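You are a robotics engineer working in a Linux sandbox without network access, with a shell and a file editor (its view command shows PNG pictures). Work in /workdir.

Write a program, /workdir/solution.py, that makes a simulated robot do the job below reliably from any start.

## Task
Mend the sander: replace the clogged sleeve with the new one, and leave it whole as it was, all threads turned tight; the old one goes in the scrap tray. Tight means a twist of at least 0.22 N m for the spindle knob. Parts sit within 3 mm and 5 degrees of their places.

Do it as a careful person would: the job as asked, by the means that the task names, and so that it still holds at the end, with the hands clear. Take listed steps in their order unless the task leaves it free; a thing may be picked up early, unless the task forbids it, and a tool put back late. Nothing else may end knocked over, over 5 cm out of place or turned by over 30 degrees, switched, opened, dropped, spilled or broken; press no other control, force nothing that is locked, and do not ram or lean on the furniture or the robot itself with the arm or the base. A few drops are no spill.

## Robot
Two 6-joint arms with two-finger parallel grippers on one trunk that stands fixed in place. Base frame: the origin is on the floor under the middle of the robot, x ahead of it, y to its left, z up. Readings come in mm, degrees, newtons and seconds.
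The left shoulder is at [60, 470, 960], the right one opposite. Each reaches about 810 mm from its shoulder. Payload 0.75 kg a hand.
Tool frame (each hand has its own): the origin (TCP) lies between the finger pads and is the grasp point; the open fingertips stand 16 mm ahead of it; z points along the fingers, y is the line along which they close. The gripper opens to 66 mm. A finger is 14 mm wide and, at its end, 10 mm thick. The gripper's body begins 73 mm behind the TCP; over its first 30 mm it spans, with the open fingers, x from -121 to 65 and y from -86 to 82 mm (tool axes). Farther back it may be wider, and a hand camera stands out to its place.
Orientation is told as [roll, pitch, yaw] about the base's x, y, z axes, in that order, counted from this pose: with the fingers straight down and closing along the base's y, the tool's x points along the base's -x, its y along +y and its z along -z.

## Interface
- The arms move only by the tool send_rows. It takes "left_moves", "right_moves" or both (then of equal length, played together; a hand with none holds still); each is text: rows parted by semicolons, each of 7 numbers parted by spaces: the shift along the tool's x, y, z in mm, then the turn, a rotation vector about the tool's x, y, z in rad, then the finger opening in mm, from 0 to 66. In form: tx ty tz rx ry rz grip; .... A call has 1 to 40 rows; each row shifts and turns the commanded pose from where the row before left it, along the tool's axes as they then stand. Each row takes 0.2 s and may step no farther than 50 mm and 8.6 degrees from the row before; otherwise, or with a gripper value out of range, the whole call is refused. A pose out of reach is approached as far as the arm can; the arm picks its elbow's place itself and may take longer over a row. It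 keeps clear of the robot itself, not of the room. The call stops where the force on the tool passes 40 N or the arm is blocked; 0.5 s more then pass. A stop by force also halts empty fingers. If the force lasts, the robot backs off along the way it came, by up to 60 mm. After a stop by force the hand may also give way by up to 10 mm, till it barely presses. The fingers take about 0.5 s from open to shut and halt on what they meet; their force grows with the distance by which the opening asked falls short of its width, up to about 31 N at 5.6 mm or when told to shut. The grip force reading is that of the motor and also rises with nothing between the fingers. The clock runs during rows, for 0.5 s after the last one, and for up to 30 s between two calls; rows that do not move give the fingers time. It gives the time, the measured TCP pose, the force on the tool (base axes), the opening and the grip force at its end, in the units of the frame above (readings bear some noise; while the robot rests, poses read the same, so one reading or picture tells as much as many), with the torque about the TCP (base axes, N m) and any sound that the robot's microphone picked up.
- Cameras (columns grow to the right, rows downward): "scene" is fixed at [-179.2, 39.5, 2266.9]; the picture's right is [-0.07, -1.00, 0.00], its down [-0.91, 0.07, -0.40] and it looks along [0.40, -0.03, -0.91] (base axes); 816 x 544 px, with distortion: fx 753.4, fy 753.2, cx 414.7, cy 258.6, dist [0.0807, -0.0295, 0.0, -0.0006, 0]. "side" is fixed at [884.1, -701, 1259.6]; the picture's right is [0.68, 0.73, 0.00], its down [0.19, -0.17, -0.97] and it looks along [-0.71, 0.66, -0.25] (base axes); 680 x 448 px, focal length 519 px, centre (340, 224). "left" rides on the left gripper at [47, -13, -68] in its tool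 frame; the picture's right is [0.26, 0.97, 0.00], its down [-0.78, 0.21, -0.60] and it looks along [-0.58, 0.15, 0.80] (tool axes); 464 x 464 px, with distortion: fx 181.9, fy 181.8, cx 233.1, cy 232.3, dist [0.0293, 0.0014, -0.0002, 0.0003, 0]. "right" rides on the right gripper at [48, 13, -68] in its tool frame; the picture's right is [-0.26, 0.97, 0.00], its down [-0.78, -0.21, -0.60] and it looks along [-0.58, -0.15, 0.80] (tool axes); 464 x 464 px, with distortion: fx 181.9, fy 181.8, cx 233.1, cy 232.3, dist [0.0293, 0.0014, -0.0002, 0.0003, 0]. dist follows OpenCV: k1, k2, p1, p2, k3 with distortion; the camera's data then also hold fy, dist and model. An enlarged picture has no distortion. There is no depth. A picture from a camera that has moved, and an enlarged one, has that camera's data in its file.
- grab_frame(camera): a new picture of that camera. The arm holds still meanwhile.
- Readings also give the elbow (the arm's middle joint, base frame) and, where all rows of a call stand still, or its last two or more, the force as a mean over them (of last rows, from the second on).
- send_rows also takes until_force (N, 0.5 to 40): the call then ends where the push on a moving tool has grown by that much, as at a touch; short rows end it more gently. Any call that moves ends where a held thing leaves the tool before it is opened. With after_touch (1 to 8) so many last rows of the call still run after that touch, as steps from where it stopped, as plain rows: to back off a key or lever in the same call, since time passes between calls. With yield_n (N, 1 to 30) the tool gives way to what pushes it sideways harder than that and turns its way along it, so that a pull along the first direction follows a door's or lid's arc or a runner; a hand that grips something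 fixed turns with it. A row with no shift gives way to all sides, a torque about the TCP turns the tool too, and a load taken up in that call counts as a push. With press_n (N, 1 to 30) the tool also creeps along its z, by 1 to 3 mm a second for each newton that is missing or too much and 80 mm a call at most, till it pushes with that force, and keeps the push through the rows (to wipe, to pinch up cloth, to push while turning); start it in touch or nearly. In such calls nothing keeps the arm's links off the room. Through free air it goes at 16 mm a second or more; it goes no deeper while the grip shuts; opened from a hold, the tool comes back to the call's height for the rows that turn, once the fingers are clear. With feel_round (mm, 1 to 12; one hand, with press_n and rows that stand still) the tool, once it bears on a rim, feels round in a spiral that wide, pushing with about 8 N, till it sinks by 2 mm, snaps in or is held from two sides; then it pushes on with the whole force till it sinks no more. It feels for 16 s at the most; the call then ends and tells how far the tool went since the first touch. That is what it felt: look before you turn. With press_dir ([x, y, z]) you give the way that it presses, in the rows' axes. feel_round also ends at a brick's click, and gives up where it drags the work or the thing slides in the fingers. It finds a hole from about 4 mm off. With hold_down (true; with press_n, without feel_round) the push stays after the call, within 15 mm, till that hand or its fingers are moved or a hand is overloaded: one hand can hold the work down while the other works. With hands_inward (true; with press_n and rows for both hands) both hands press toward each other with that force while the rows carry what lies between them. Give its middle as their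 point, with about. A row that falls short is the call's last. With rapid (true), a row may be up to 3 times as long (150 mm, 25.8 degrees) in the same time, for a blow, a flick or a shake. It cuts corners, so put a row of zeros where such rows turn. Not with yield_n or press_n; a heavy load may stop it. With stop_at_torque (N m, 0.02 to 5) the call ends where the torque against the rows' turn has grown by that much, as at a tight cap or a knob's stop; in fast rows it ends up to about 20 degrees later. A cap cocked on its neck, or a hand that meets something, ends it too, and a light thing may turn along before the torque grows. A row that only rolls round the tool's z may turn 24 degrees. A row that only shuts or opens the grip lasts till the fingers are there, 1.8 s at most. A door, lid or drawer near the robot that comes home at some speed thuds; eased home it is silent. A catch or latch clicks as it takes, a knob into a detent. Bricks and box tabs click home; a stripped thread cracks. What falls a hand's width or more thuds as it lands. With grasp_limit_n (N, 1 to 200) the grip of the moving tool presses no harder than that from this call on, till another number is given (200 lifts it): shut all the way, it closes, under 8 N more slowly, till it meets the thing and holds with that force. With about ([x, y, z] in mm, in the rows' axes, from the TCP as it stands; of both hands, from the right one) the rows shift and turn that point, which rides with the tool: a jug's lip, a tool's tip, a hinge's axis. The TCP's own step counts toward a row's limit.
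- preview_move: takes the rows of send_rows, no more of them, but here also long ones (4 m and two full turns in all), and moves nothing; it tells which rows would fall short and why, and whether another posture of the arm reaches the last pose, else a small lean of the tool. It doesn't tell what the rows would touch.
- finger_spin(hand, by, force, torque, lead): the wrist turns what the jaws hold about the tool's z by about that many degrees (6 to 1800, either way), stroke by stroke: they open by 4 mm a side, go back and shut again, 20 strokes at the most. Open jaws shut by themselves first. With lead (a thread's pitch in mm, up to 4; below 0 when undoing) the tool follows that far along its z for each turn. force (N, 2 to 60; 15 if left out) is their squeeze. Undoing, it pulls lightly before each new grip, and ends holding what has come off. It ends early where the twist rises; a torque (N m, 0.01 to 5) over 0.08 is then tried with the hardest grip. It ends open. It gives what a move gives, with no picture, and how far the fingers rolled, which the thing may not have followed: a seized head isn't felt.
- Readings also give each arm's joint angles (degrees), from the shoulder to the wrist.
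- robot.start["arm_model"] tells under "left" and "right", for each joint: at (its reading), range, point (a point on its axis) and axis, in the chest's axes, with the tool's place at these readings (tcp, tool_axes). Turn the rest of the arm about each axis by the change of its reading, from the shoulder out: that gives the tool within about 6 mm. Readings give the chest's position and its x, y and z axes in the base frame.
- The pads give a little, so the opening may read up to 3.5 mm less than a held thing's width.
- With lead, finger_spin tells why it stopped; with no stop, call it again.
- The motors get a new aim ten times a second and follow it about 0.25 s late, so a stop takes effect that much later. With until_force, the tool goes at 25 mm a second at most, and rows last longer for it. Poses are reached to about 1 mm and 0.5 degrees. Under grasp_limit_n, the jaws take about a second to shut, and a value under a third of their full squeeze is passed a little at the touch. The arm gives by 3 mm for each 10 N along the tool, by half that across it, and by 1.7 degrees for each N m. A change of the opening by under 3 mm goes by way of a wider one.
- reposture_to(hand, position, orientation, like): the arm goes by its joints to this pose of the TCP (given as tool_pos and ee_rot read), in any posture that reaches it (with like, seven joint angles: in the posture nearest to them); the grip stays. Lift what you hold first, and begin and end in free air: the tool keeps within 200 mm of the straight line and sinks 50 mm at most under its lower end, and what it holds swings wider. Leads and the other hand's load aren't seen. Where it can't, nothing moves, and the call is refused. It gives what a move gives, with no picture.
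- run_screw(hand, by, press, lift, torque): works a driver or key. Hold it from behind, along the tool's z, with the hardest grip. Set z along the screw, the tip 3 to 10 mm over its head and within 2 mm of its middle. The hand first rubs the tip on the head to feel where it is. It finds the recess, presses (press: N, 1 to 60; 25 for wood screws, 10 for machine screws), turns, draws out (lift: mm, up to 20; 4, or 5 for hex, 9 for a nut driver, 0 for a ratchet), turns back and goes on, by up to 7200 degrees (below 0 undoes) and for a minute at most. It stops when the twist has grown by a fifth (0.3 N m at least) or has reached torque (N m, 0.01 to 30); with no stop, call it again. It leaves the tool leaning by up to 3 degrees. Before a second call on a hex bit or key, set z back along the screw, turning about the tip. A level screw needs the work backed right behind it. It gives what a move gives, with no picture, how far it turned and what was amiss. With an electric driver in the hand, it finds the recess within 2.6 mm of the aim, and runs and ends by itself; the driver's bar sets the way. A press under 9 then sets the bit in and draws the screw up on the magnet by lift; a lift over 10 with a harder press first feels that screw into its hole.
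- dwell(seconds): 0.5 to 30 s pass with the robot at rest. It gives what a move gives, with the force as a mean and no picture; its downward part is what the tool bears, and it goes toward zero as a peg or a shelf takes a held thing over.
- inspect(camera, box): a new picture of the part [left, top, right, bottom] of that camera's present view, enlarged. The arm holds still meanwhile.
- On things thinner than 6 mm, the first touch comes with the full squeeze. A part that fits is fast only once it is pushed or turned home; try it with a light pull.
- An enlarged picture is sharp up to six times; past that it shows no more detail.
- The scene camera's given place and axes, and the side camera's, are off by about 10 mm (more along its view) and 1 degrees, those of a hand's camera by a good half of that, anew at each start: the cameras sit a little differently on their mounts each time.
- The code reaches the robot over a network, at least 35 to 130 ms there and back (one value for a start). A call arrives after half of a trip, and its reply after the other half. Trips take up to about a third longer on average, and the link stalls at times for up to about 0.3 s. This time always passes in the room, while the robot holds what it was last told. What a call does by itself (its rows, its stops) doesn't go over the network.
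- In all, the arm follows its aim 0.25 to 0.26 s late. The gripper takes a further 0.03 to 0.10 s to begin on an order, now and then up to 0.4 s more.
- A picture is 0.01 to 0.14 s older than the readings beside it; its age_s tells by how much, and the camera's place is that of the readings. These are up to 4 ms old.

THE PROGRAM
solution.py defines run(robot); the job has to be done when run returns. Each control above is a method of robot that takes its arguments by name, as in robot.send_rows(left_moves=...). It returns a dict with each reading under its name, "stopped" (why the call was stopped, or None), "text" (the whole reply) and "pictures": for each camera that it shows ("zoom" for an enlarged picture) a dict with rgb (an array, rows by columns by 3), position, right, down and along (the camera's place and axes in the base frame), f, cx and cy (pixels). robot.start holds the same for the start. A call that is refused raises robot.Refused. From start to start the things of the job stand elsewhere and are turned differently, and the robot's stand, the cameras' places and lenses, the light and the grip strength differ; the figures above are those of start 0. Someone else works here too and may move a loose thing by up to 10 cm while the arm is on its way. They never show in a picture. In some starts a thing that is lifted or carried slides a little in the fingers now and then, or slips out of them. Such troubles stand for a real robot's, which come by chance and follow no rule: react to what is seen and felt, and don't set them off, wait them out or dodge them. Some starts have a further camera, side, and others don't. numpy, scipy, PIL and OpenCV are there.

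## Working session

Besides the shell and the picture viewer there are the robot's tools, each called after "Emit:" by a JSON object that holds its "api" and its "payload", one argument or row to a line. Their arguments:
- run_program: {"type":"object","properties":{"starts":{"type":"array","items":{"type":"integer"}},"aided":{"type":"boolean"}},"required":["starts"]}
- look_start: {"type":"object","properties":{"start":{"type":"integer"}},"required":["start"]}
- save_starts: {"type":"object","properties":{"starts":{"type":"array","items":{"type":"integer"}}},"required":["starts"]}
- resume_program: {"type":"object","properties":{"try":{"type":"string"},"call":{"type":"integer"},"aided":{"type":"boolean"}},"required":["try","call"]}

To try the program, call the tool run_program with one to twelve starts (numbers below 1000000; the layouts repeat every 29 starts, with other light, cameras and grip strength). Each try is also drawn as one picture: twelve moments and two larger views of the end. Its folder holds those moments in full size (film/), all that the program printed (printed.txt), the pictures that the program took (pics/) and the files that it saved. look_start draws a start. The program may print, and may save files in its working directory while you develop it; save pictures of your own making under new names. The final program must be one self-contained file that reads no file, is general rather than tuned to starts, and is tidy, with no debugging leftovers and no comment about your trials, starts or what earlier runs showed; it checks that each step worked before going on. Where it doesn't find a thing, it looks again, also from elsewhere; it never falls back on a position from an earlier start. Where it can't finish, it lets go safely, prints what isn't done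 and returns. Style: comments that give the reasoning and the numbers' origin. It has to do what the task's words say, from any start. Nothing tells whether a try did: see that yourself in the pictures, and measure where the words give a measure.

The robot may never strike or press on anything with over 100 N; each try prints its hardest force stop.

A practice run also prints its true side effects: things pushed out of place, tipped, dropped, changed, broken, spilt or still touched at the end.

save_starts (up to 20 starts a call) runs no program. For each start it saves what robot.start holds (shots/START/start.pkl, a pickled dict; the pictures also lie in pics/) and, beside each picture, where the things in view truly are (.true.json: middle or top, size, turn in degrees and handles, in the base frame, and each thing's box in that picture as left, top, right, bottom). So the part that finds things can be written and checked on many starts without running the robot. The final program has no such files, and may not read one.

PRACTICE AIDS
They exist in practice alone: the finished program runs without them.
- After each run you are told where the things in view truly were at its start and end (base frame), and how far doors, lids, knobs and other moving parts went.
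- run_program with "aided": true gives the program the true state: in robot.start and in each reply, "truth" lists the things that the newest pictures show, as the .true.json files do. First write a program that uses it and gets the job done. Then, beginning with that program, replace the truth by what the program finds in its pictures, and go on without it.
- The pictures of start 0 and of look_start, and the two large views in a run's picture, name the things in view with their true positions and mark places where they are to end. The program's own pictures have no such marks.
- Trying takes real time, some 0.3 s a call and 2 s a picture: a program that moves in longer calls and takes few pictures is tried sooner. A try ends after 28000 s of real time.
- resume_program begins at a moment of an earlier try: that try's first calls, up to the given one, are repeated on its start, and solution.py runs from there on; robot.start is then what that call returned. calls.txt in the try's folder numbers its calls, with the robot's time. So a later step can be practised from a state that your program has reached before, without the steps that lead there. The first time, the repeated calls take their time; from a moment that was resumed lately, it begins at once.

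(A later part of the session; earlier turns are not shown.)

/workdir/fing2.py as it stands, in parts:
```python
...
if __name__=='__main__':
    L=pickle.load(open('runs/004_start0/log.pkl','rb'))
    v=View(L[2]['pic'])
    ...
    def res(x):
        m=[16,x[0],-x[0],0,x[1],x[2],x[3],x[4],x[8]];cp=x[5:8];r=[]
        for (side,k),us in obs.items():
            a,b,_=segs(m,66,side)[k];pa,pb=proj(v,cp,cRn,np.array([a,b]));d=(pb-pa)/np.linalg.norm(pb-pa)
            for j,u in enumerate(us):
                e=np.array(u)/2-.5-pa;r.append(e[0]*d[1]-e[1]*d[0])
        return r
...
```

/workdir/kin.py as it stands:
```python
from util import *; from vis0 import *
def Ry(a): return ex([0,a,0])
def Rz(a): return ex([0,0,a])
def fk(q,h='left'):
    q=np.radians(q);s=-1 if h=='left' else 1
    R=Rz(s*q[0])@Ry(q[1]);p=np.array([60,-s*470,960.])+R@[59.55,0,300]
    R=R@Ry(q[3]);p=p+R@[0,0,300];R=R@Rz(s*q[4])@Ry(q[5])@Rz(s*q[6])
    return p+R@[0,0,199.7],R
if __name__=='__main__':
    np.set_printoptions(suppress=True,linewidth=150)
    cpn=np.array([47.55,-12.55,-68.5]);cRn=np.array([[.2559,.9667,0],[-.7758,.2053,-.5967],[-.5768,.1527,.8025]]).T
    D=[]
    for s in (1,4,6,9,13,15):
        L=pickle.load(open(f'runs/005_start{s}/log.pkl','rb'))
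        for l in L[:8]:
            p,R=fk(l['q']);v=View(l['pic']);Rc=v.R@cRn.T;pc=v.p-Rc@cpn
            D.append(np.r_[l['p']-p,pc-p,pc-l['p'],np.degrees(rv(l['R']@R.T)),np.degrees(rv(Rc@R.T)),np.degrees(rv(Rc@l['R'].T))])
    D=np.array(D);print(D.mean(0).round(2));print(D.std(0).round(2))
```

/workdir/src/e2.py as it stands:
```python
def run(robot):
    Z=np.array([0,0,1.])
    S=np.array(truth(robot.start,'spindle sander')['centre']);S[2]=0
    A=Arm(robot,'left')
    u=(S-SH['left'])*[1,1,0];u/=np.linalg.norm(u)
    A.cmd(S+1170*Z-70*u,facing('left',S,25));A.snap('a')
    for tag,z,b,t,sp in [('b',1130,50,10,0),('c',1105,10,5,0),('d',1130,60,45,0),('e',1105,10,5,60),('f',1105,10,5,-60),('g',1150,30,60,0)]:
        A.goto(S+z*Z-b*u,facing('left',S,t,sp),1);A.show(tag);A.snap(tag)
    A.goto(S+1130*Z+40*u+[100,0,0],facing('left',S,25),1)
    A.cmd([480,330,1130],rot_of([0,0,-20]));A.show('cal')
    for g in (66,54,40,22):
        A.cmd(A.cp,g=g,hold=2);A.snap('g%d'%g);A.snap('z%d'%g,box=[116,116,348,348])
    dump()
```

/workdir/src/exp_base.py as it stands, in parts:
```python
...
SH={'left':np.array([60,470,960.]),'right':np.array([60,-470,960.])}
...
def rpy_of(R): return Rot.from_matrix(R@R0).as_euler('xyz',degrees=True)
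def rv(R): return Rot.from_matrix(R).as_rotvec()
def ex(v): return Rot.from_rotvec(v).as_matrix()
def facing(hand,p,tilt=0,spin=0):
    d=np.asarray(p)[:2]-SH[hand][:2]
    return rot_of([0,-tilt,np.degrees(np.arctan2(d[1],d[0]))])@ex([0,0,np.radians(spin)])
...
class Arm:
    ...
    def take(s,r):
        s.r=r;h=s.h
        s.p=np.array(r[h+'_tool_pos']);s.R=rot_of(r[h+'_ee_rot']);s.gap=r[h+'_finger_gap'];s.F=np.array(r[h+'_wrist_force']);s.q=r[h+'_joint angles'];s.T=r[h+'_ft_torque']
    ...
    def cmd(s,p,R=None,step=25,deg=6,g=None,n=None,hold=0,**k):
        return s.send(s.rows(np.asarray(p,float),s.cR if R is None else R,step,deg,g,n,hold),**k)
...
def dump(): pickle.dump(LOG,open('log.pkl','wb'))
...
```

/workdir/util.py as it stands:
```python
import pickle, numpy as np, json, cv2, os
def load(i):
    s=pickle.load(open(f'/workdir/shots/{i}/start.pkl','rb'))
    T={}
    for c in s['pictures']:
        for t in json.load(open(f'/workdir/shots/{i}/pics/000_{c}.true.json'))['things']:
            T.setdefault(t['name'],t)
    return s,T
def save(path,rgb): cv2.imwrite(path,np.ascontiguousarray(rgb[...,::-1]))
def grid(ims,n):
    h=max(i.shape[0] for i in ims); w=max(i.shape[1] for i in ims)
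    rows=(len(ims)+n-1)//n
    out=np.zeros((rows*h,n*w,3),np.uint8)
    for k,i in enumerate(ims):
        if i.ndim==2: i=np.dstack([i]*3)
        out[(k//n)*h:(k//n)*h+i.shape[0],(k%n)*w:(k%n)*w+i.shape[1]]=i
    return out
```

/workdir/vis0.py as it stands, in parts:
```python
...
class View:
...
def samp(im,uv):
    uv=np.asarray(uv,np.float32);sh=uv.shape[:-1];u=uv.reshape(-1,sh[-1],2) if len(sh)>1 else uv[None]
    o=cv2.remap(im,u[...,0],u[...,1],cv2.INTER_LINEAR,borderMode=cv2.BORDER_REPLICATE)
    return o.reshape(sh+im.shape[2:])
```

```bash
cd /workdir; cat > vis1.py <<'E'
from util import *; from vis0 import *
from scipy.optimize import least_squares
from scipy.ndimage import gaussian_filter1d
np.set_printoptions(suppress=True,linewidth=170)
def mat(R=np.eye(3),p=(0,0,0)):
    T=np.eye(4);T[:3,:3]=R;T[:3,3]=p;return T
inv=np.linalg.inv
def ap(T,P): return P@T[:3,:3].T+T[:3,3]
def twist(x): return mat(ex(x[3:]),x[:3])
def circle(r,z,n=60):
    a=np.arange(n)*2*np.pi/n;return np.c_[r*np.cos(a),r*np.sin(a),np.full(n,z)],np.c_[-np.sin(a),np.cos(a),0*a]
def square(h,z,n=24):
    t=np.linspace(-.92,.92,n)*h;P=[];T=[]
    for k in range(4):
        R=ex([0,0,k*np.pi/2]);P.append(np.c_[0*t+h,t,0*t+z]@R.T);T.append(np.tile(R[:,1],(n,1)))
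    return np.vstack(P),np.vstack(T)
def hidden(P,eye,solids):
    out=np.zeros(len(P),bool);d=eye-P
    for r,z0,z1 in solids:
        dz=np.where(abs(d[:,2])<1e-6,1e-6,d[:,2]);a=(z0-P[:,2])/dz;b=(z1-P[:,2])/dz
        lo=np.maximum(np.minimum(a,b),.004);hi=np.minimum(np.maximum(a,b),1)
        t=np.clip(-(P[:,:2]*d[:,:2]).sum(1)/(d[:,:2]**2).sum(1),lo,hi)
        out|=(lo<hi)&(np.linalg.norm(P[:,:2]+t[:,None]*d[:,:2],axis=1)<r)
    return out
def un(v,M,P,T):
    u=v.pix(ap(M,P));d=v.pix(ap(M,P+.1*T))-u;d/=np.linalg.norm(d,axis=1,keepdims=True)+1e-9
    return u,np.stack([d[:,1],-d[:,0]],1)
def red(v):
    r=v.rgb;return 255*(r[...,0]-(r[...,1]+r[...,2])/2)/(r.sum(2)+30)
def overlay(v,M,curves,k=2,box=None):
    im=cv2.resize(v.rgb.astype(np.uint8),None,fx=k,fy=k,interpolation=cv2.INTER_CUBIC)
    for P in curves:
        for a in v.pix(ap(M,P)):
            if abs(a).max()<2000: cv2.circle(im,tuple(np.round((a+.5)*k-.5).astype(int).tolist()),1,(0,255,0),-1)
    return im if box is None else im[box[1]*k:box[3]*k,box[0]*k:box[2]*k]
E
python3 - <<'E'
from vis1 import *
L=pickle.load(open('runs/004_start0/log.pkl','rb'))
v=View(L[2]['pic'])
# table corners/edge points picked in the enlarged picture
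W=mat(ex([0,0,np.radians(-8)]),[357,145,966])
M0=inv(mat(v.R,v.p))@W
print(v.pix(ap(M0,np.array([[100,100,0],[100,-100,0],[-100,-100,0],[-100,100,0],[0,0,0],[0,0,120.]]))).round())
ims=[]
for s in (1,6,15):
    L=pickle.load(open(f'runs/005_start{s}/log.pkl','rb'));_,T=load(s);t=T['spindle sander']
    W=mat(ex([0,0,np.radians(t['yaw']+90)]),[*t['centre'][:2],966])
    _,C=pickle.load(open('fm.pkl','rb'));c=C[(1,4,6,9,13,15).index(s)]
    from fing2 import cRn
    for k in (0,2,3,4):
        l=L[k];v=View(l['pic']);M=inv(mat(l['R'],l['p'])@mat(ex(c[3:])@cRn,c[:3]+[3.4,0,0]))@W
        ims.append(overlay(v,M,[square(100,0)[0],circle(42,0)[0],circle(28,86)[0],circle(20,120,30)[0]],1))
save('v/f.png',grid(ims,4))
E
```

```text
[[ 431.  257.]
 [ 168.  355.]
 [ -36.   69.]
 [ 364. -210.]
 [ 230.  176.]
 [ 227.  263.]]
```

View /workdir/v/f.png

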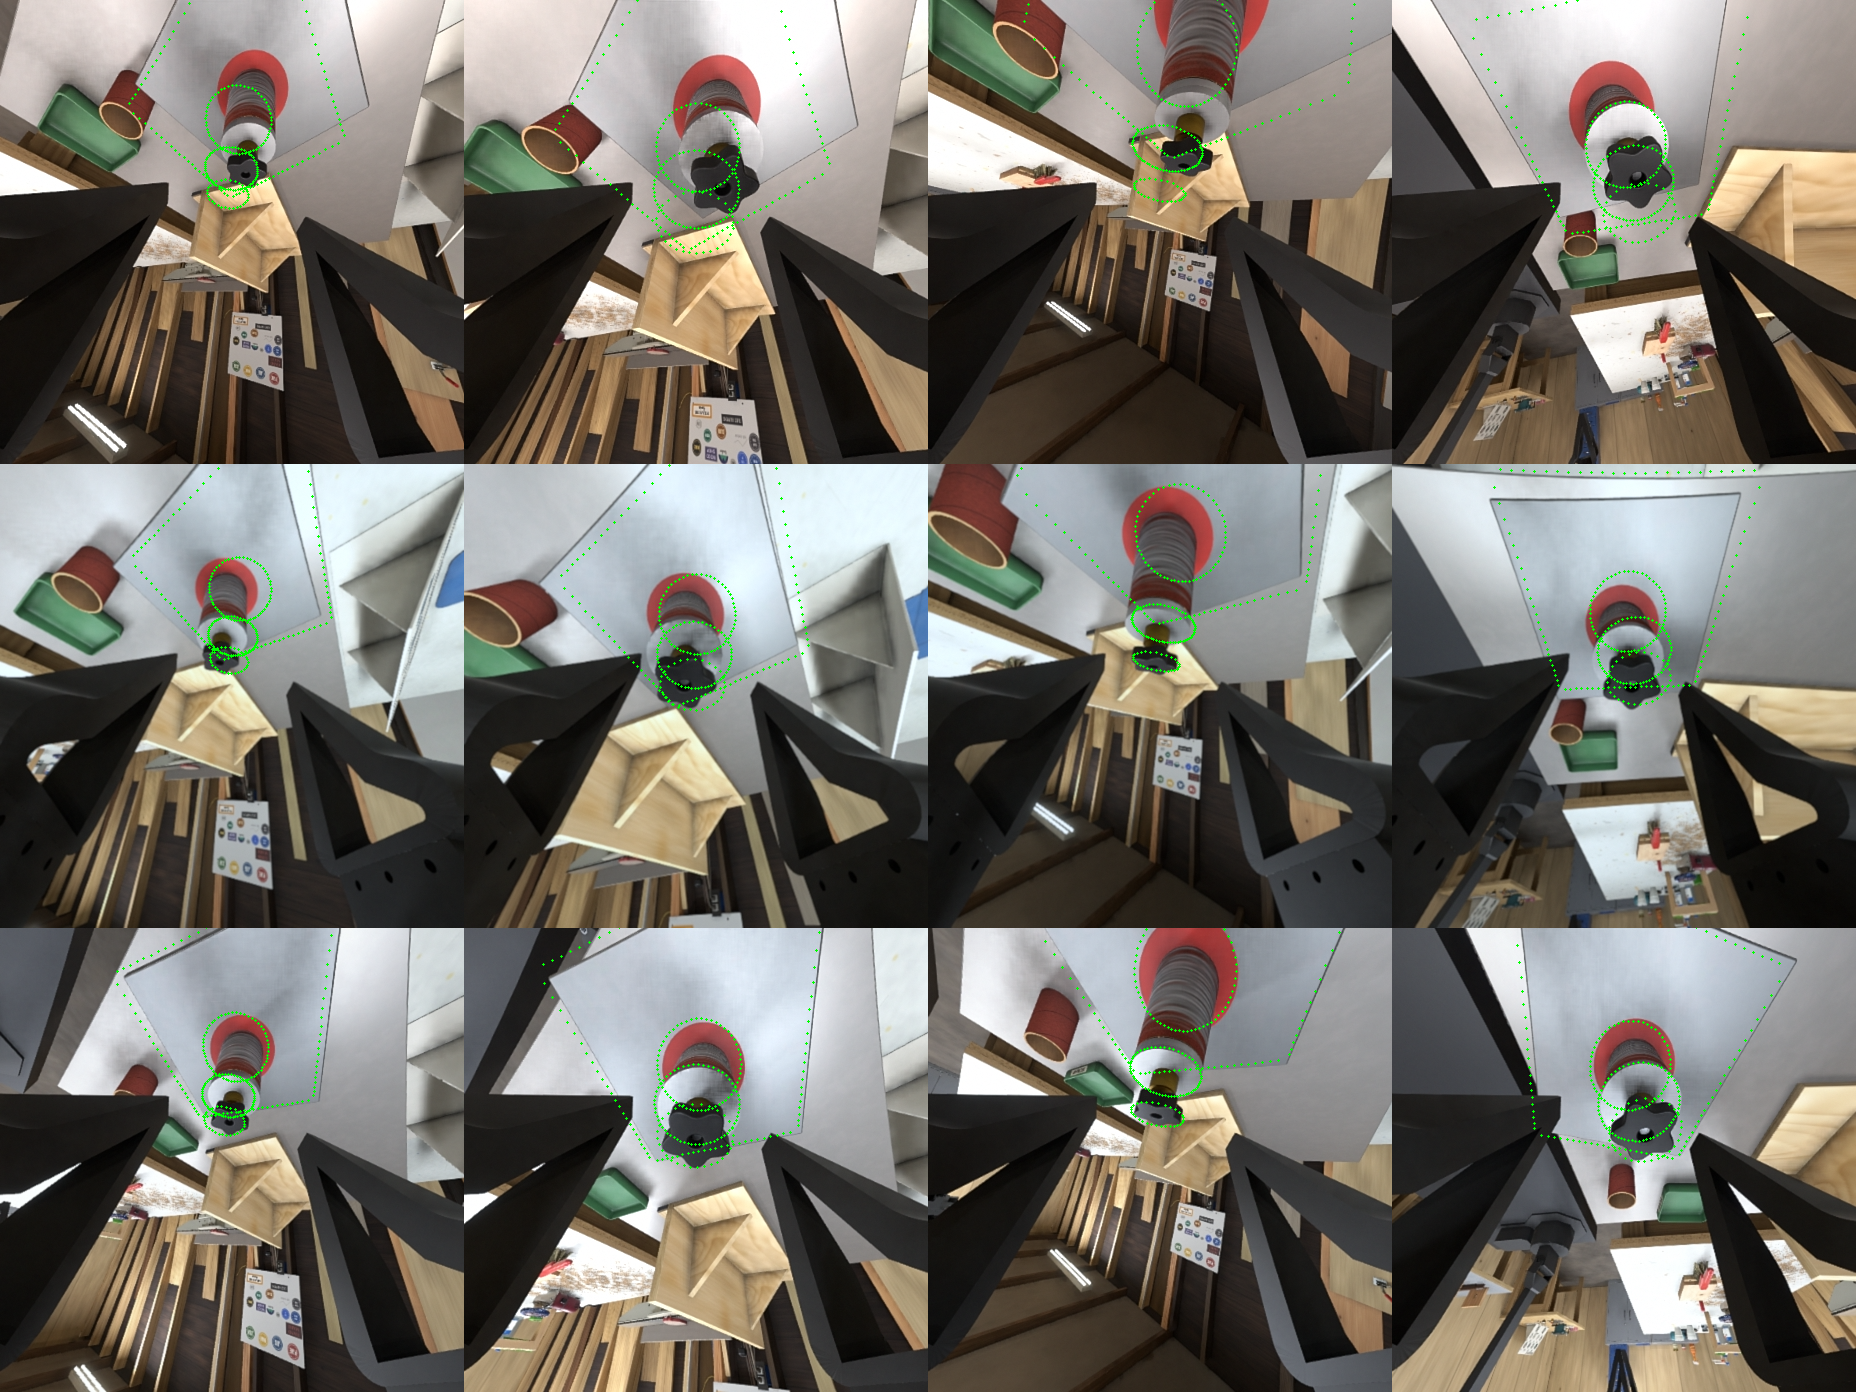

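```bash
cd /workdir; cat > loc0.py <<'E'
from vis1 import *
from kin import fk
from fing2 import cRn
def field(v,sig):
    im=cv2.GaussianBlur(np.sqrt(v.rgb+4)*16,(0,0),.7);gx=cv2.Sobel(im,-1,1,0)/8;gy=cv2.Sobel(im,-1,0,1)/8
    a,b,c=[cv2.GaussianBlur(x.mean(2),(0,0),.8) for x in (gx*gx,gy*gy,gx*gy)]
    t=a+b+2.
    return cv2.GaussianBlur(np.dstack([(a-b)/t,2*c/t]),(0,0),sig)
def inside(v,u,m=3): return (u[...,0]>m)&(u[...,1]>m)&(u[...,0]<v.rgb.shape[1]-1-m)&(u[...,1]<v.rgb.shape[0]-1-m)
def edges(v,im,u,n,rng,signed):
    s=np.arange(-rng-2,rng+2.01,.5);t=n[:,::-1]*[1,-1]
    pr=sum(samp(im,u[:,None]+s[None,:,None]*n[:,None]+k*t[:,None]) for k in(-1.5,0,1.5))/3
    g=gaussian_filter1d(pr,1.4,axis=1,order=1)*2
    g=signed*g if signed else np.sqrt((g**2).mean(2))
    g=g[:,4:-4];s=s[4:-4];k=g.argmax(1);ok=(k>0)&(k<len(s)-1);k=np.clip(k,1,len(s)-2);i=np.arange(len(k))
    a,b,c=g[i,k-1],g[i,k],g[i,k+1];d=np.clip(.5*(a-c)/np.minimum(a-2*b+c,-1e-6),-1,1)
    return u+(s[k]+d*.5)[:,None]*n,b*ok
SOL=[(27.5,0,86),(20,100,120)]
RR=42
def refine(v,M,rd,rng,table=True,RR=RR):
    for r in rng:
        eye=inv(M)[:3,3];obs=[]
        P,T=circle(RR,0,90);ok=~hidden(P,eye,[(a+2,b,c) for a,b,c in SOL]);P,T=P[ok],T[ok];u,n=un(v,M,P,T)
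        sg=np.sign(((v.pix(ap(M,P*1.05))-u)*n).sum(1))[:,None];n=n*sg
        e,st=edges(v,rd,u,n,r,-1);ok=(st>4)&inside(v,u);obs.append((P[ok],e[ok],n[ok],np.full(ok.sum(),.3)))
        if table:
            P,T=square(100,0);ok=~hidden(P,eye,SOL)&(ap(M,P)[:,2]>20);P,T=P[ok],T[ok];u,n=un(v,M,P,T)
            e,st=edges(v,v.rgb,u,n,r,0);ok=(st>2)&inside(v,u)&(samp(v.grey,u)>70);obs.append((P[ok],e[ok],n[ok],np.full(ok.sum(),.7)))
        P,e,n,sg=[np.concatenate(x) for x in zip(*obs)]
        f=lambda x:np.r_[((v.pix(ap(M@twist(x),P))-e)*n).sum(1)/sg,x[3:]/.05]
        o=least_squares(f,np.zeros(6),loss='cauchy',f_scale=max(1,r/2),x_scale=[1,1,1,.01,.01,.01]);M=M@twist(o.x)
    return M,(abs(o.fun)<1.5).sum(),(P,e,n,sg)
def locate(v,M,span=14):
    rd=cv2.GaussianBlur(red(v),(0,0),.7);eye=inv(M)[:3,3]
    P,T=circle(RR,0,48);ok=~hidden(P,eye,[(a+4,b,c) for a,b,c in SOL]);P=P[ok]
    g=np.radians(np.arange(-span,span+.1,.7));best=(-1e9,)
    for k in (.88,.94,1,1.06,1.12):
        Mk=M.copy();Mk[:3,3]*=k;A=ap(Mk,P*.94);B=ap(Mk,P*1.06)
        W=np.array(np.meshgrid(g,g,[0])).reshape(3,-1).T;Rs=ex(W)
        sc=(np.clip(samp(rd,v.pix(A@Rs.transpose(0,2,1))),15,60)-np.clip(samp(rd,v.pix(B@Rs.transpose(0,2,1))),15,60)).mean(1)
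        if sc.max()>best[0]: best=(sc.max(),mat(Rs[sc.argmax()])@Mk)
    M,_,_=refine(v,best[1],rd,(4,2),False)
    F=field(v,1.5);eye=inv(M)[:3,3]
    P,T=square(100,0);ok=~hidden(P,eye,SOL)&(ap(M,P)[:,2]>20);P,T=P[ok],T[ok];u,n=un(v,M,P,T);ok=inside(v,u,-20);P,n=P[ok],n[ok]
    g=np.radians(np.arange(-8,8.1,1.));W=np.array(np.meshgrid(g,g,np.radians(np.arange(-12,12.1,1)))).reshape(3,-1).T;Rs=ex(W)
    U=v.pix(ap(M,P@Rs.transpose(0,2,1)));sc=((samp(F,U)*np.c_[n[:,0]**2-n[:,1]**2,2*n[:,0]*n[:,1]]).sum(2)*inside(v,U)).mean(1)
    out=[]
    for j in range(4):
        k=sc.argmax();out.append(refine(v,M@mat(Rs[k]),rd,(4,2.5,2)));sc[np.linalg.norm(W-W[k],axis=1)<np.radians(3.5)]=-9
    return max(out,key=lambda o:o[1])
if __name__=='__main__':
    ims=[];res={}
    _,C=pickle.load(open('fm.pkl','rb'))
    for j,s in enumerate((1,4,6,9,13,15)):
        L=pickle.load(open(f'runs/005_start{s}/log.pkl','rb'));_,T=load(s);t=T['spindle sander']
        W=mat(ex([0,0,np.radians(t['yaw']+90)]),[*t['centre'][:2],966]);c=C[j];X=mat(ex(c[3:])@cRn,c[:3]+[3.4,0,0])
        for k in range(7):
            l=L[k];v=View(l['pic']);p,R=fk(l['q']);M,n,obs=locate(v,inv(mat(R,p)@X)@W)
            Tt=W@inv(M)@inv(X);print(s,l['tag'],n,(Tt[:3,3]-p).round(1),np.degrees(rv(Tt[:3,:3]@R.T)).round(1));res[s,k]=(M,Tt,l['q'],n)
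            if k in(0,2,3,4) and j<3: ims.append(overlay(v,M,[square(100,0)[0],circle(42,0)[0],circle(28,86)[0],circle(20,120,30)[0]],2,(116,10,348,242)))
    save('v/f.png',grid(ims,4));pickle.dump(res,open('poses5.pkl','wb'))
E
time python3 loc0.py
```

```text
1 a 113 [ -4.6 -11.2  10.1] [-3.2 -5.2 -2.5]
1 b 119 [ -6.8 -13.1   4.7] [-3.3 -5.9 -2.8]
1 c 105 [ -4.2 -17.3  18.7] [-4.7 -7.6 -1.9]
1 d 55 [-10.7 -10.   14.5] [-2.7 -6.4 -2.2]
1 e 97 [ -5.2 -16.7  10.4] [-3.5 -6.3 -2.4]
1 f 111 [ -7.4 -16.6   2.8] [-1.9 -5.7 -2.6]Traceback (most recent call last):
  File "/workdir/loc0.py", line 58, in <module>
    l=L[k];v=View(l['pic']);p,R=fk(l['q']);M,n,obs=locate(v,inv(mat(R,p)@X)@W)
                                                   ~~~~~~^^^^^^^^^^^^^^^^^^^^^
  File "/workdir/loc0.py", line 49, in locate
    k=sc.argmax();out.append(refine(v,M@mat(Rs[k]),rd,(4,2.5,2)));sc[np.linalg.norm(W-W[k],axis=1)<np.radians(3.5)]=-9
                             ~~~~~~^^^^^^^^^^^^^^^^^^^^^^^^^^^^^
  File "/workdir/loc0.py", line 25, in refine
    e,st=edges(v,rd,u,n,r,-1);ok=(st>4)&inside(v,u);obs.append((P[ok],e[ok],n[ok],np.full(ok.sum(),.3)))
         ~~~~~^^^^^^^^^^^^^^^
  File "/workdir/loc0.py", line 12, in edges
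    pr=sum(samp(im,u[:,None]+s[None,:,None]*n[:,None]+k*t[:,None]) for k in(-1.5,0,1.5))/3
       ~~~^^^^^^^^^^^^^^^^^^^^^^^^^^^^^^^^^^^^^^^^^^^^^^^^^^^^^^^^^^^^^^^^^^^^^^^^^^^^^^
  File "/workdir/loc0.py", line 12, in <genexpr>
    pr=sum(samp(im,u[:,None]+s[None,:,None]*n[:,None]+k*t[:,None]) for k in(-1.5,0,1.5))/3
           ~~~~^^^^^^^^^^^^^^^^^^^^^^^^^^^^^^^^^^^^^^^^^^^^^^^^^^^
  File "/workdir/vis0.py", line 25, in samp
    o=cv2.remap(im,u[...,0],u[...,1],cv2.INTER_LINEAR,borderMode=cv2.BORDER_REPLICATE)
cv2.error: OpenCV(4.12.0) /io/opencv/modules/imgproc/src/imgwarp.cpp:1703: error: (-215:Assertion failed) !_map1.empty() in function 'remap'


real	0m3.156s
user	0m2.396s
sys	0m0.886s
```

View /workdir/v/f.png

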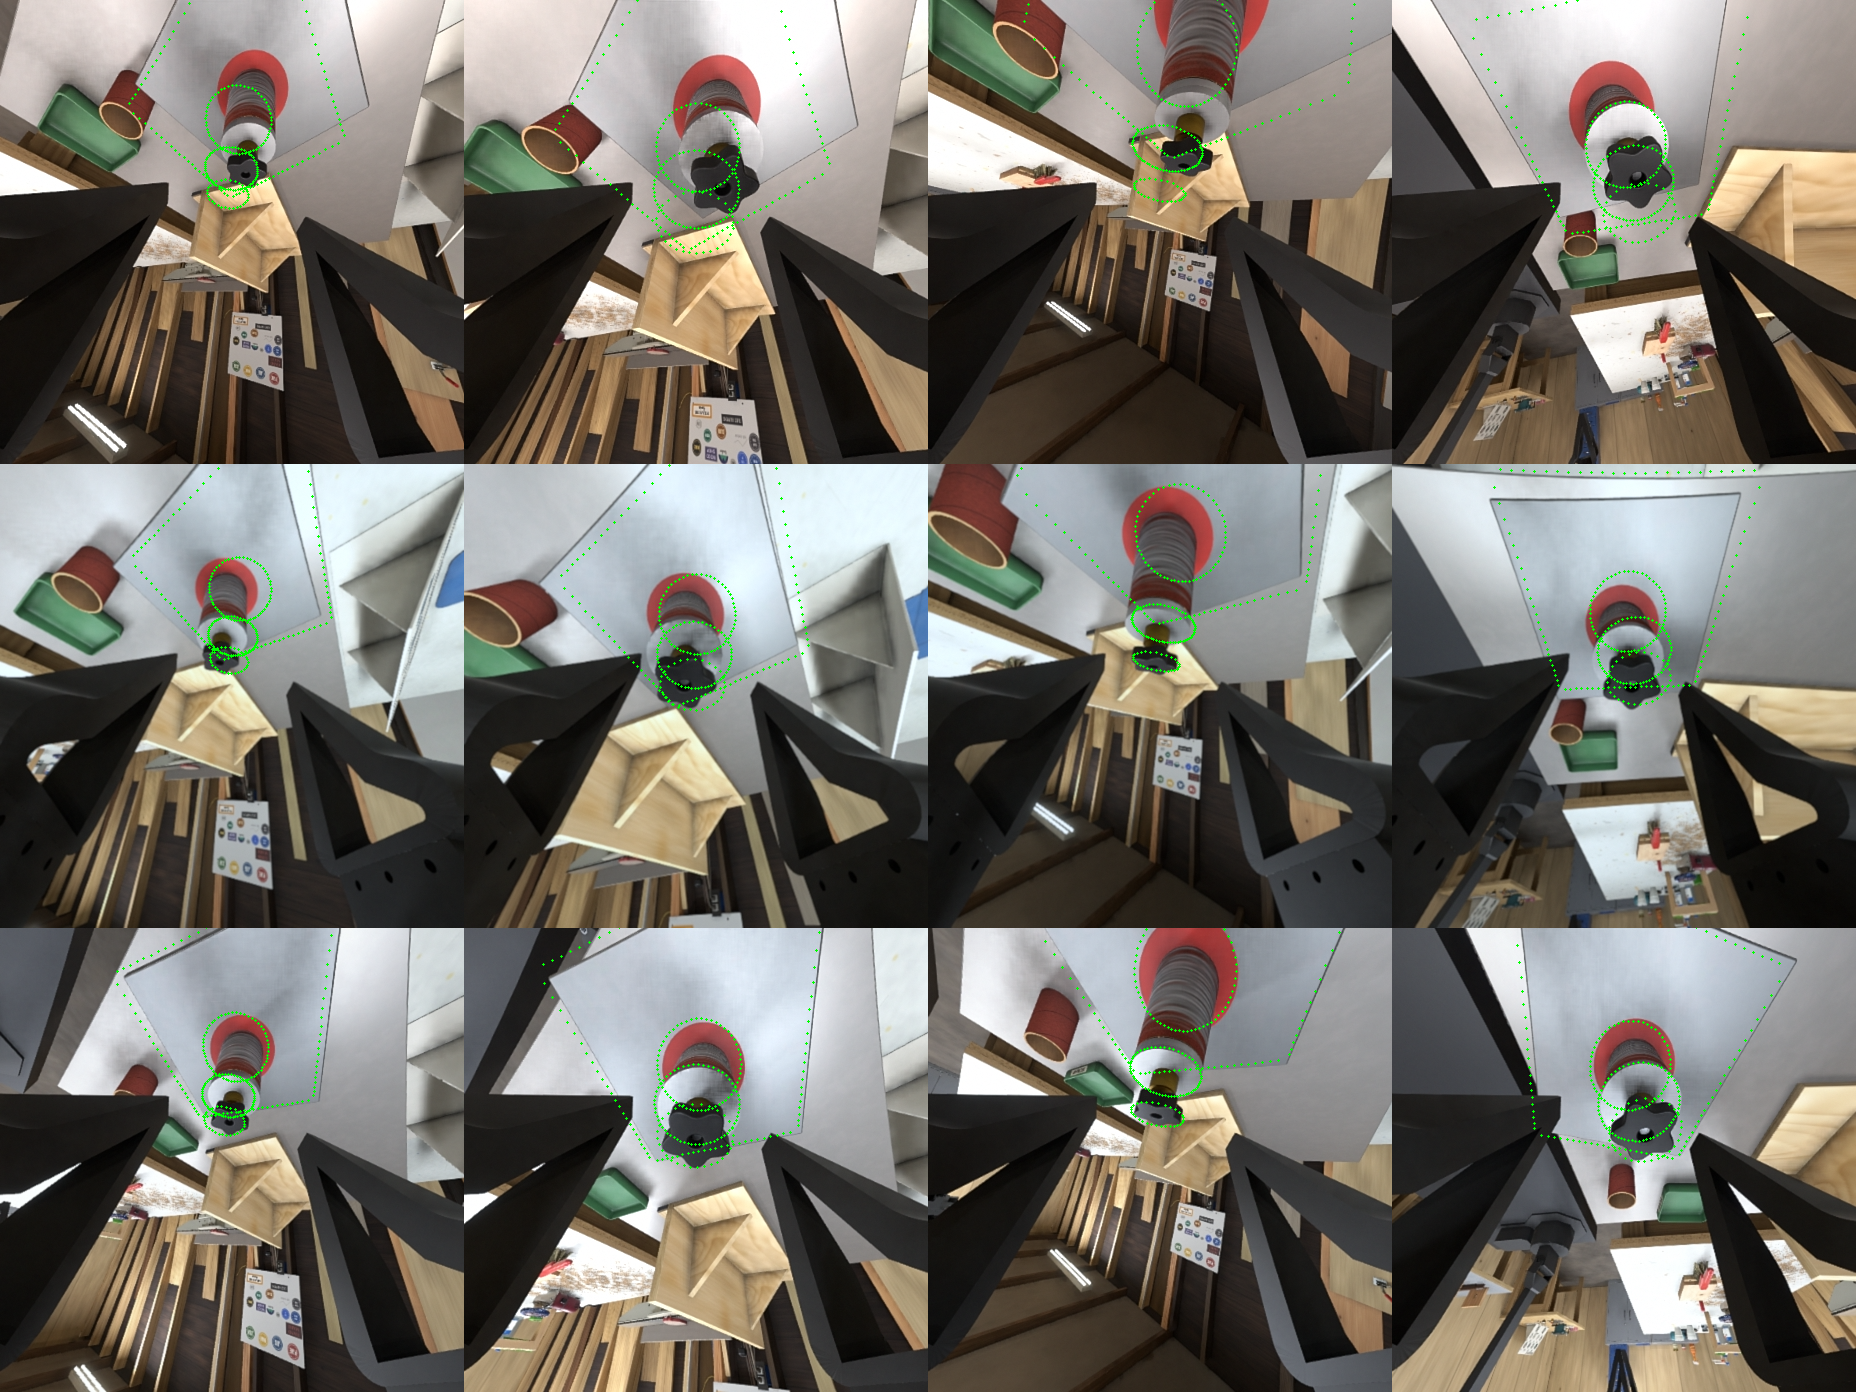

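```bash
cd /workdir; python3 - <<'E'
from loc0 import *
import loc0
ims=[];res={}
_,C=pickle.load(open('fm.pkl','rb'));rr=[]
for j,s in enumerate((1,4,6,9,13,15)):
    L=pickle.load(open(f'runs/005_start{s}/log.pkl','rb'));_,T=load(s);t=T['spindle sander']
    W=mat(ex([0,0,np.radians(t['yaw']+90)]),[*t['centre'][:2],966]);c=C[j];X=mat(ex(c[3:])@cRn,c[:3]+[3.4,0,0])
    for k in (0,1,2,4,5):
        l=L[k];v=View(l['pic']);p,R=fk(l['q']);M,n,(P,e,nn,sg)=locate(v,inv(mat(R,p)@X)@W)
        isr=(sg<.5)[:,None]
        f=lambda x:((v.pix(ap(M@twist(x[:6]),np.where(isr,P*x[6]/42,P)))-e)*nn).sum(1)/sg
        o=least_squares(f,np.r_[np.zeros(6),42],loss='cauchy',x_scale=[1,1,1,.01,.01,.01,1]);rr.append(o.x[6])
        Tt=W@inv(M)@inv(X);print(s,l['tag'],n,(Tt[:3,3]-p).round(1),np.degrees(rv(Tt[:3,:3]@R.T)).round(1),o.x[6].round(1));res[s,k]=(M,Tt,l['q'],n)
        if k in(1,2) and j<3: ims.append(overlay(v,M,[square(100,0)[0],circle(42,0)[0],circle(28,86)[0],circle(20,120,30)[0]],2,(116,10,400,242)))
save('v/f.png',grid(ims,3));pickle.dump(res,open('poses5.pkl','wb'));print(np.median(rr))
E
```

```text
1 a 113 [ -4.6 -11.2  10.1] [-3.2 -5.2 -2.5] 41.7
1 b 119 [ -6.8 -13.1   4.7] [-3.3 -5.9 -2.8] 41.7
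1 c 105 [ -4.2 -17.3  18.7] [-4.7 -7.6 -1.9] 42.0
1 e 97 [ -5.2 -16.7  10.4] [-3.5 -6.3 -2.4] 42.0
1 f 111 [ -7.4 -16.6   2.8] [-1.9 -5.7 -2.6] 41.9
4 a 108 [-2.3  1.7 -0.7] [-1.3 -1.6  0.9] 41.4
4 b 121 [-0.7 -2.1  1.3] [-0.1 -0.8  1.7] 41.4
4 c 111 [-1.1 -0.8  0.8] [-0.5 -1.2  1.2] 41.6
4 e 99 [-1.9 -3.3  1.7] [ 0.8 -1.2  0.6] 41.9
4 f 111 [-1.3 -1.4  0.9] [-0.1 -1.3  1. ] 41.7
6 a 114 [5.8 3.6 0.5] [ 3.6 -1.3 -1.5] 41.4
6 b 111 [ 3.   6.3 -2.7] [ 2.4 -2.2 -1.7] 41.2
6 c 110 [3.5 0.3 2. ] [ 4.  -1.2 -1.4] 41.9
6 e 109 [ 3.   4.7 -1.4] [ 2.3 -1.3 -1.1] 41.5
6 f 113 [ 1.   0.8 -0.7] [ 3.6 -2.4 -1.3] 41.5
9 a 118 [-2.9 -4.7  8.7] [-4.5  1.8  1. ] 42.0
9 b 121 [-5.1 -4.2  4.4] [-4.4  0.7  0.9] 41.7
9 c 110 [-3.6 -4.2  4.4] [-4.6  0.5  1. ] 41.8
9 e 104 [-3.7 -3.7  3.6] [-4.6  0.8  1.6] 41.7
9 f 117 [-4.1 -3.6  3.6] [-4.4  0.3  1.6] 41.7
13 a 109 [ 0.2 -3.4  9.2] [ 0.6 -2.8 -1.8] 41.9
13 b 112 [-2.2 -3.3  4.4] [-0.1 -3.4 -1.7] 41.4
13 c 110 [-4.1 -3.4  2.3] [-0.5 -4.  -2. ] 41.6
13 e 103 [-2.7 -3.3  2.3] [-0.3 -3.3 -2.1] 41.6
13 f 113 [-3.2 -4.9  1.9] [ 0.4 -3.9 -2.3] 41.6
15 a 132 [-1.2  0.4  2.3] [-1.   1.6 -0.5] 41.8
15 b 124 [-2.2  1.2  0.3] [-1.2  1.5 -0.2] 41.5
15 c 107 [-0.4  1.6  0.5] [-1.4  1.7 -0.7] 41.6
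15 e 103 [-1.2  1.7  1.8] [-0.9  1.3 -1.2] 41.8
15 f 102 [-1.3  1.6  0.3] [-1.   1.1 -0.7] 41.7
41.70944414970148
```

View /workdir/v/f.png

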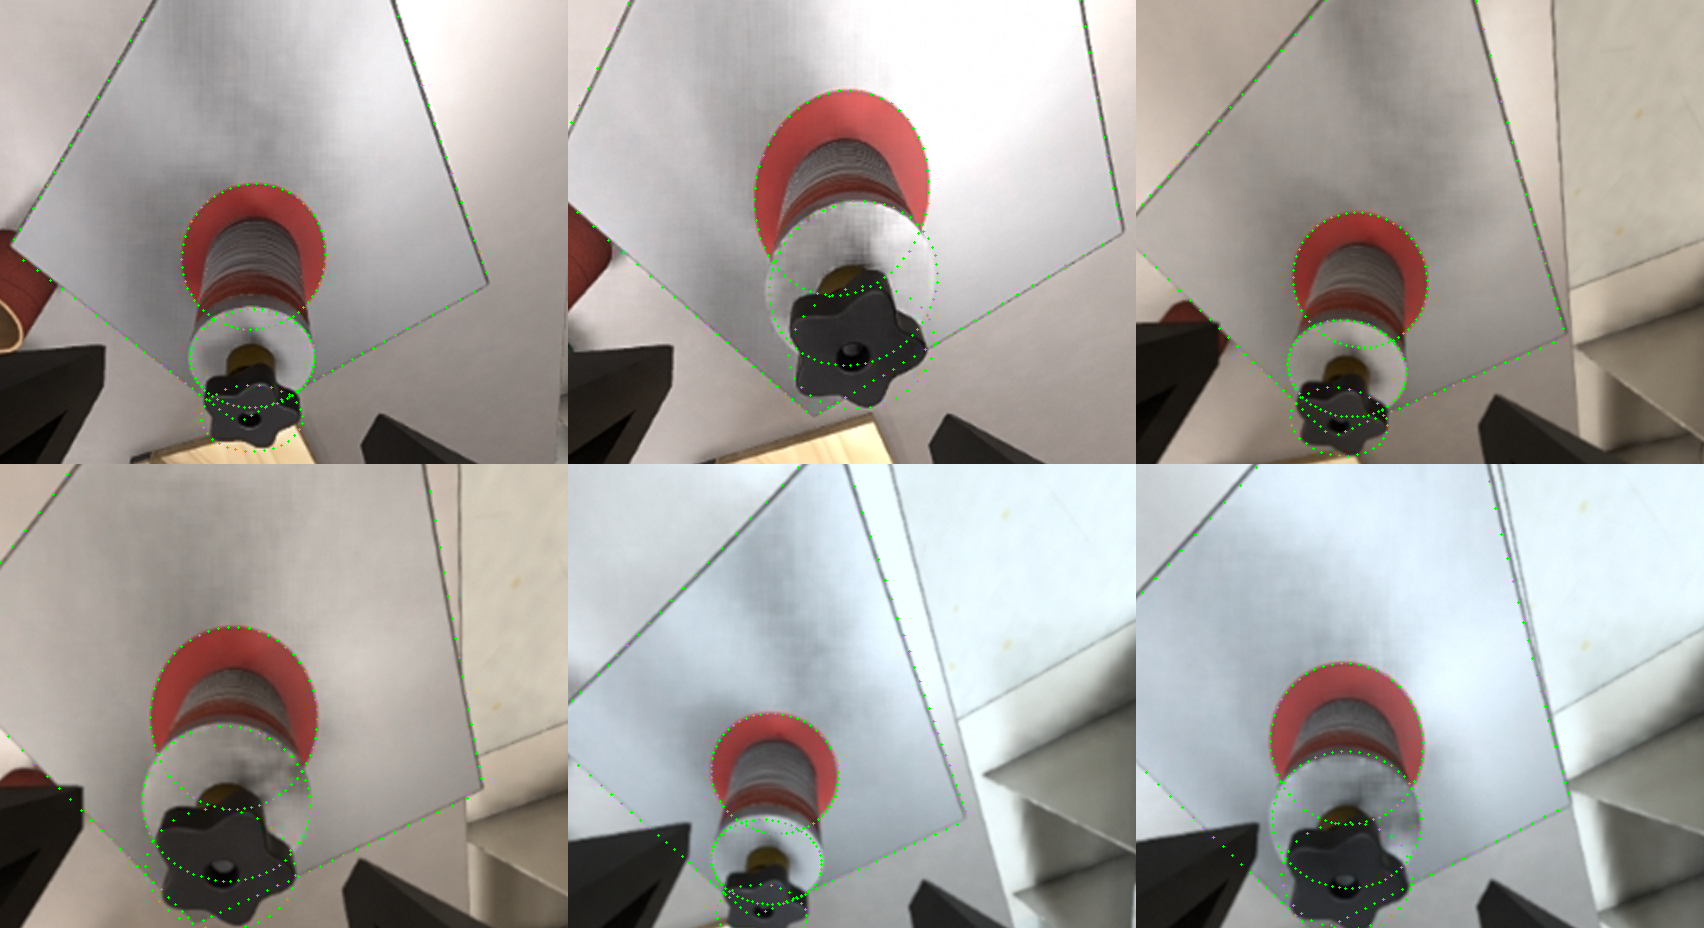

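```bash
cd /workdir; cat >> src/exp_base.py <<'E'
def Ry(a): return ex([0,a,0])
def Rz(a): return ex([0,0,a])
def fk(q,h='left'):
    q=np.radians(q);s=-1 if h=='left' else 1
    R=Rz(s*q[0])@Ry(q[1]);p=np.array([60,-s*470,960.])+R@[59.55,0,300]
    R=R@Ry(q[3]);p=p+R@[0,0,300];R=R@Rz(s*q[4])@Ry(q[5])@Rz(s*q[6])
    return p+R@[0,0,199.7],R
def ik(p,R,h='left'):
    s=-1 if h=='left' else 1
    w=p-199.7*R[:,2]-SH[h];az=np.arctan2(w[1],w[0]);d=np.linalg.norm(w);a=np.hypot(59.55,300);off=np.arctan2(59.55,300)
    bend=np.arccos(np.clip((d*d-a*a-300**2)/(2*a*300),-1,1))
    up=np.arctan2(np.hypot(w[0],w[1]),w[2])-np.arctan2(300*np.sin(bend),a+300*np.cos(bend))
    W=(Rz(az)@Ry(up+bend)).T@R;e=Rot.from_matrix(W).as_euler('ZYZ')
    return np.degrees([s*az,up-off,0,bend+off,s*e[0],e[1],s*e[2]])
E
cat > src/e3.py <<'E'
def run(robot):
    A=Arm(robot,'left');out=[]
    A.cp,A.cR=fk(A.q)
    for P,t in (([400,130,1130],25),([410,120,1110],0)):
        A.cmd(P,facing('left',P,t));q0=ik(A.cp,A.cR)
        for j in (0,1,3,4,5,6):
            q=q0.copy()
            for d in [1]*6+[-1]*12+[1]*9+[0]*2+[-1]*3:
                q[j]+=d*(.15 if j<2 else .25);A.cmd(*fk(q));out.append(np.r_[j,q,A.q,A.F,A.r['time']])
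    np.save('fr.npy',out)
E
cat src/exp_base.py src/e3.py > solution.py
```

```text
(no output)
```

Emit:
{"api": "run_program", "payload": {
  "starts": [3]
}}

```text
start 3: the program ran to its end; ended at 344 s after 386 calls; force stops 0; side effects: none; picture: runs/006_start3/film.png
truly, at the start (base frame, mm): spindle sander middle [413.0, 120.0, 984.0], turned -107.0 degrees; new sleeve middle [427.0, -61.0, 926.0], turned 176.0 degrees; drum washer middle [413.0, 120.0, 1047.0], turned -107.0 degrees; spacer collar middle [413.0, 120.0, 1059.0], turned -107.0 degrees; spindle knob middle [413.0, 120.0, 1076.0], turned -107.0 degrees; clogged sleeve middle [413.0, 120.0, 1004.0], turned -107.0 degrees; tray top [460.0, -232.0, 892.0], turned -81.0 degrees; scrap tray middle [460.0, -232.0, 903.0], turned -81.0 degrees
truly, at the end (base frame, mm): spindle sander middle [413.0, 120.0, 984.0], turned -107.0 degrees; new sleeve middle [427.0, -61.0, 926.0], turned 176.0 degrees; drum washer middle [413.0, 120.0, 1047.0], turned -107.0 degrees; spacer collar middle [413.0, 120.0, 1059.0], turned -107.0 degrees; spindle knob middle [413.0, 120.0, 1076.0], turned -107.0 degrees; clogged sleeve middle [413.0, 120.0, 1004.0], turned -107.0 degrees; tray top [460.0, -232.0, 892.0], turned -81.0 degrees; scrap tray middle [460.0, -232.0, 903.0], turned -81.0 degrees
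```

```bash
cd /workdir; python3 - <<'E'
import numpy as np, cv2
D=np.load('runs/006_start3/fr.npy').reshape(2,6,32,-1)
im=np.full((640,1800,3),255,np.uint8)
for a in range(2):
  for b in range(6):
    d=D[a,b];j=int(d[0,0]);c=d[:,1+j];m=d[:,8+j];z=c[0]
    def P(i,y): return (int(b*300+10+i*9),int(a*320+160-(y-z)*70))
    for i in range(31):
        cv2.line(im,P(i,c[i]),P(i+1,c[i+1]),(255,0,0),1);cv2.line(im,P(i,m[i]),P(i+1,m[i+1]),(0,0,255),1);cv2.circle(im,P(i,m[i]),2,(0,0,255),-1)
    cv2.putText(im,'j%d'%j,(b*300+10,a*320+20),0,.6,(0,0,0),1)
cv2.imwrite('v/f.png',im)
np.set_printoptions(suppress=True,linewidth=200,precision=2)
print((D[0,5,:,8:15]-D[0,5,:,1:8]).T)
print(np.diff(D[0,5,:,-1]))
E
```

```text
[[ 0.2   0.2   0.2   0.2   0.2   0.2   0.2   0.2   0.3   0.3   0.3   0.3   0.3   0.3   0.3   0.3   0.3   0.3   0.3   0.3   0.3   0.3   0.3   0.3   0.3   0.3   0.3   0.3   0.3   0.3   0.3   0.3 ]
 [ 0.62  0.62  0.62  0.62  0.62  0.62  0.62  0.62  0.62  0.62  0.62  0.62  0.62  0.62  0.62  0.62  0.62  0.62  0.62  0.62  0.62  0.62  0.62  0.62  0.62  0.62  0.62  0.62  0.62  0.62  0.62  0.62]
 [ 0.    0.    0.    0.    0.    0.    0.    0.    0.    0.    0.    0.    0.    0.    0.    0.    0.    0.    0.    0.    0.    0.    0.    0.    0.    0.    0.    0.    0.    0.    0.    0.  ]
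 [-1.49 -1.59 -1.59 -1.59 -1.59 -1.69 -1.69 -1.69 -1.69 -1.69 -1.69 -1.69 -1.69 -1.69 -1.69 -1.69 -1.69 -1.69 -1.69 -1.69 -1.69 -1.59 -1.59 -1.59 -1.39 -1.39 -1.39 -1.39 -1.39 -1.39 -1.49 -1.49]
 [-0.6  -0.6  -0.6  -0.7  -0.5  -0.5  -0.5  -0.8  -0.5  -0.5  -0.6  -0.6  -0.6  -0.6  -0.6  -0.7  -0.7  -0.7  -0.7  -0.7  -0.7  -0.7  -0.5  -0.5  -0.5  -0.6  -0.7  -0.7  -0.7  -0.7  -0.7  -0.7 ]
 [ 1.97  2.07  2.07  1.77  1.87  1.97  1.97  1.97  1.87  1.87  1.87  1.87  1.87  1.97  1.97  1.67  1.67  1.67  1.67  1.67  1.47  1.47  1.67  1.67  1.47  1.47  1.57  1.57  1.57  1.77  1.87  1.87]
 [-0.25 -0.1  -0.35 -0.1  -0.35 -0.2   0.05  0.3   0.15  0.3   0.25  0.5   0.45  0.3   0.55  0.3   0.15  0.4   0.15 -0.1  -0.05 -0.3  -0.15 -0.4  -0.45 -0.2   0.15  0.15  0.15  0.1   0.35  0.5 ]]
[0.9 0.8 0.9 0.9 0.8 0.9 0.8 0.8 0.9 0.8 0.8 0.9 0.8 0.9 0.8 0.8 0.9 0.8 0.8 0.9 0.8 0.8 0.9 0.8 1.1 0.8 0.8 0.9 0.8 0.9 0.8]
```

View /workdir/v/f.png

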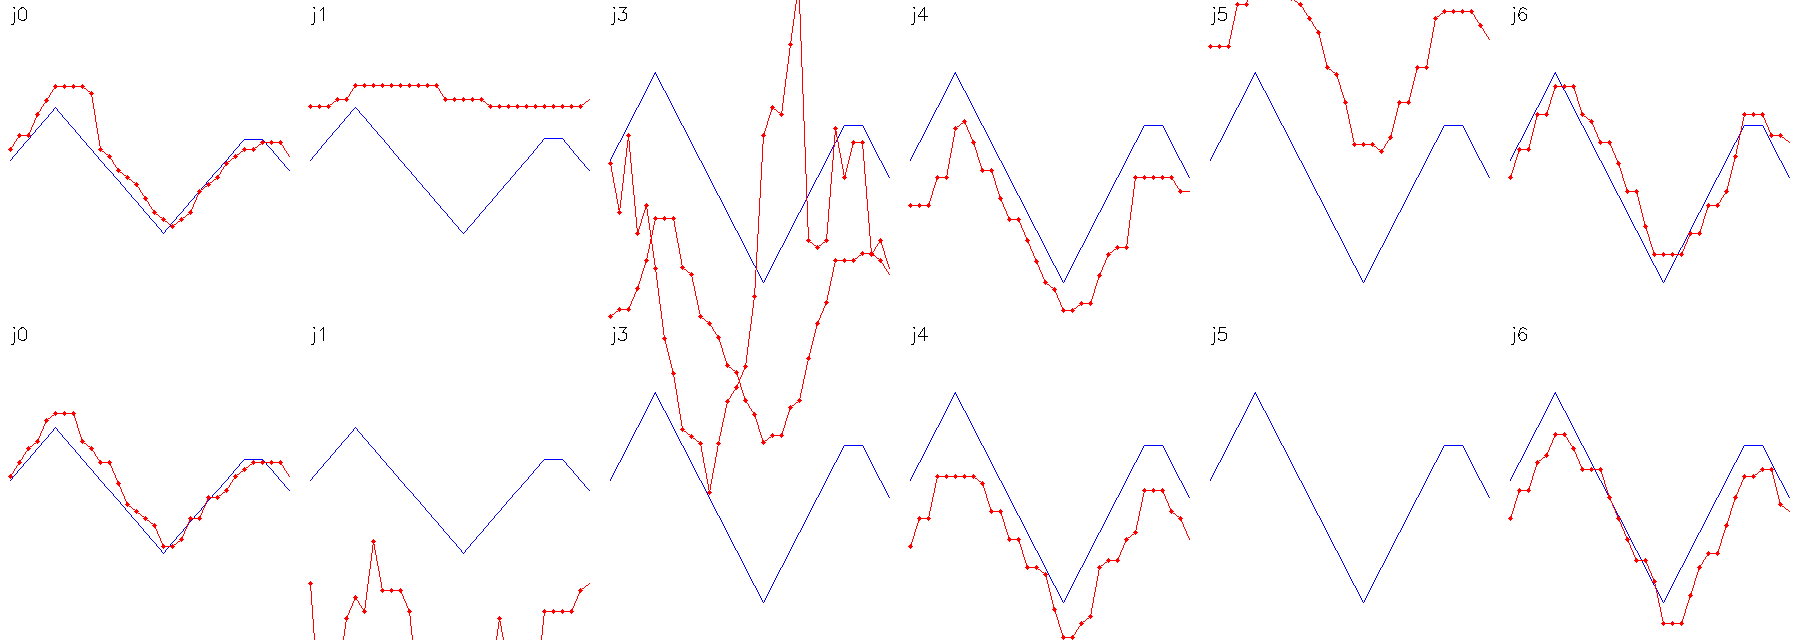

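```bash
cd /workdir; cat > src/e4.py <<'E'
def run(robot):
    out=[];txt=[]
    for h,PP in (('left',(([400,130,1130],25),([400,130,1110],0))),('right',(([400,-60,1130],45),))):
      A=Arm(robot,h)
      for P,t in PP:
        R=facing(h,P,t)
        r=robot.reposture_to(hand=h,position=P,orientation=list(rpy_of(R)));A.take(r);txt.append(r['text']);A.cp=np.array(P,float);A.cR=R
        q0=ik(A.cp,A.cR,h);q=q0.copy();out.append(np.r_[q,A.q,A.F,A.T,A.r['time']])
        for d in [1]*4+[-1]*10+[1]*10+[-1]*4:
            q+=d*np.array([.15,.35,0,.3,.2,-.3,.2]);A.cmd(*fk(q,h));out.append(np.r_[q,A.q,A.F,A.T,A.r['time']])
      if h=='left': A.cmd([300,400,1160],facing(h,[300,400]))
    np.save('fr.npy',out);open('t.txt','w').write('\n\n'.join(txt))
E
cat src/exp_base.py src/e4.py > solution.py
```

```text
(no output)
```

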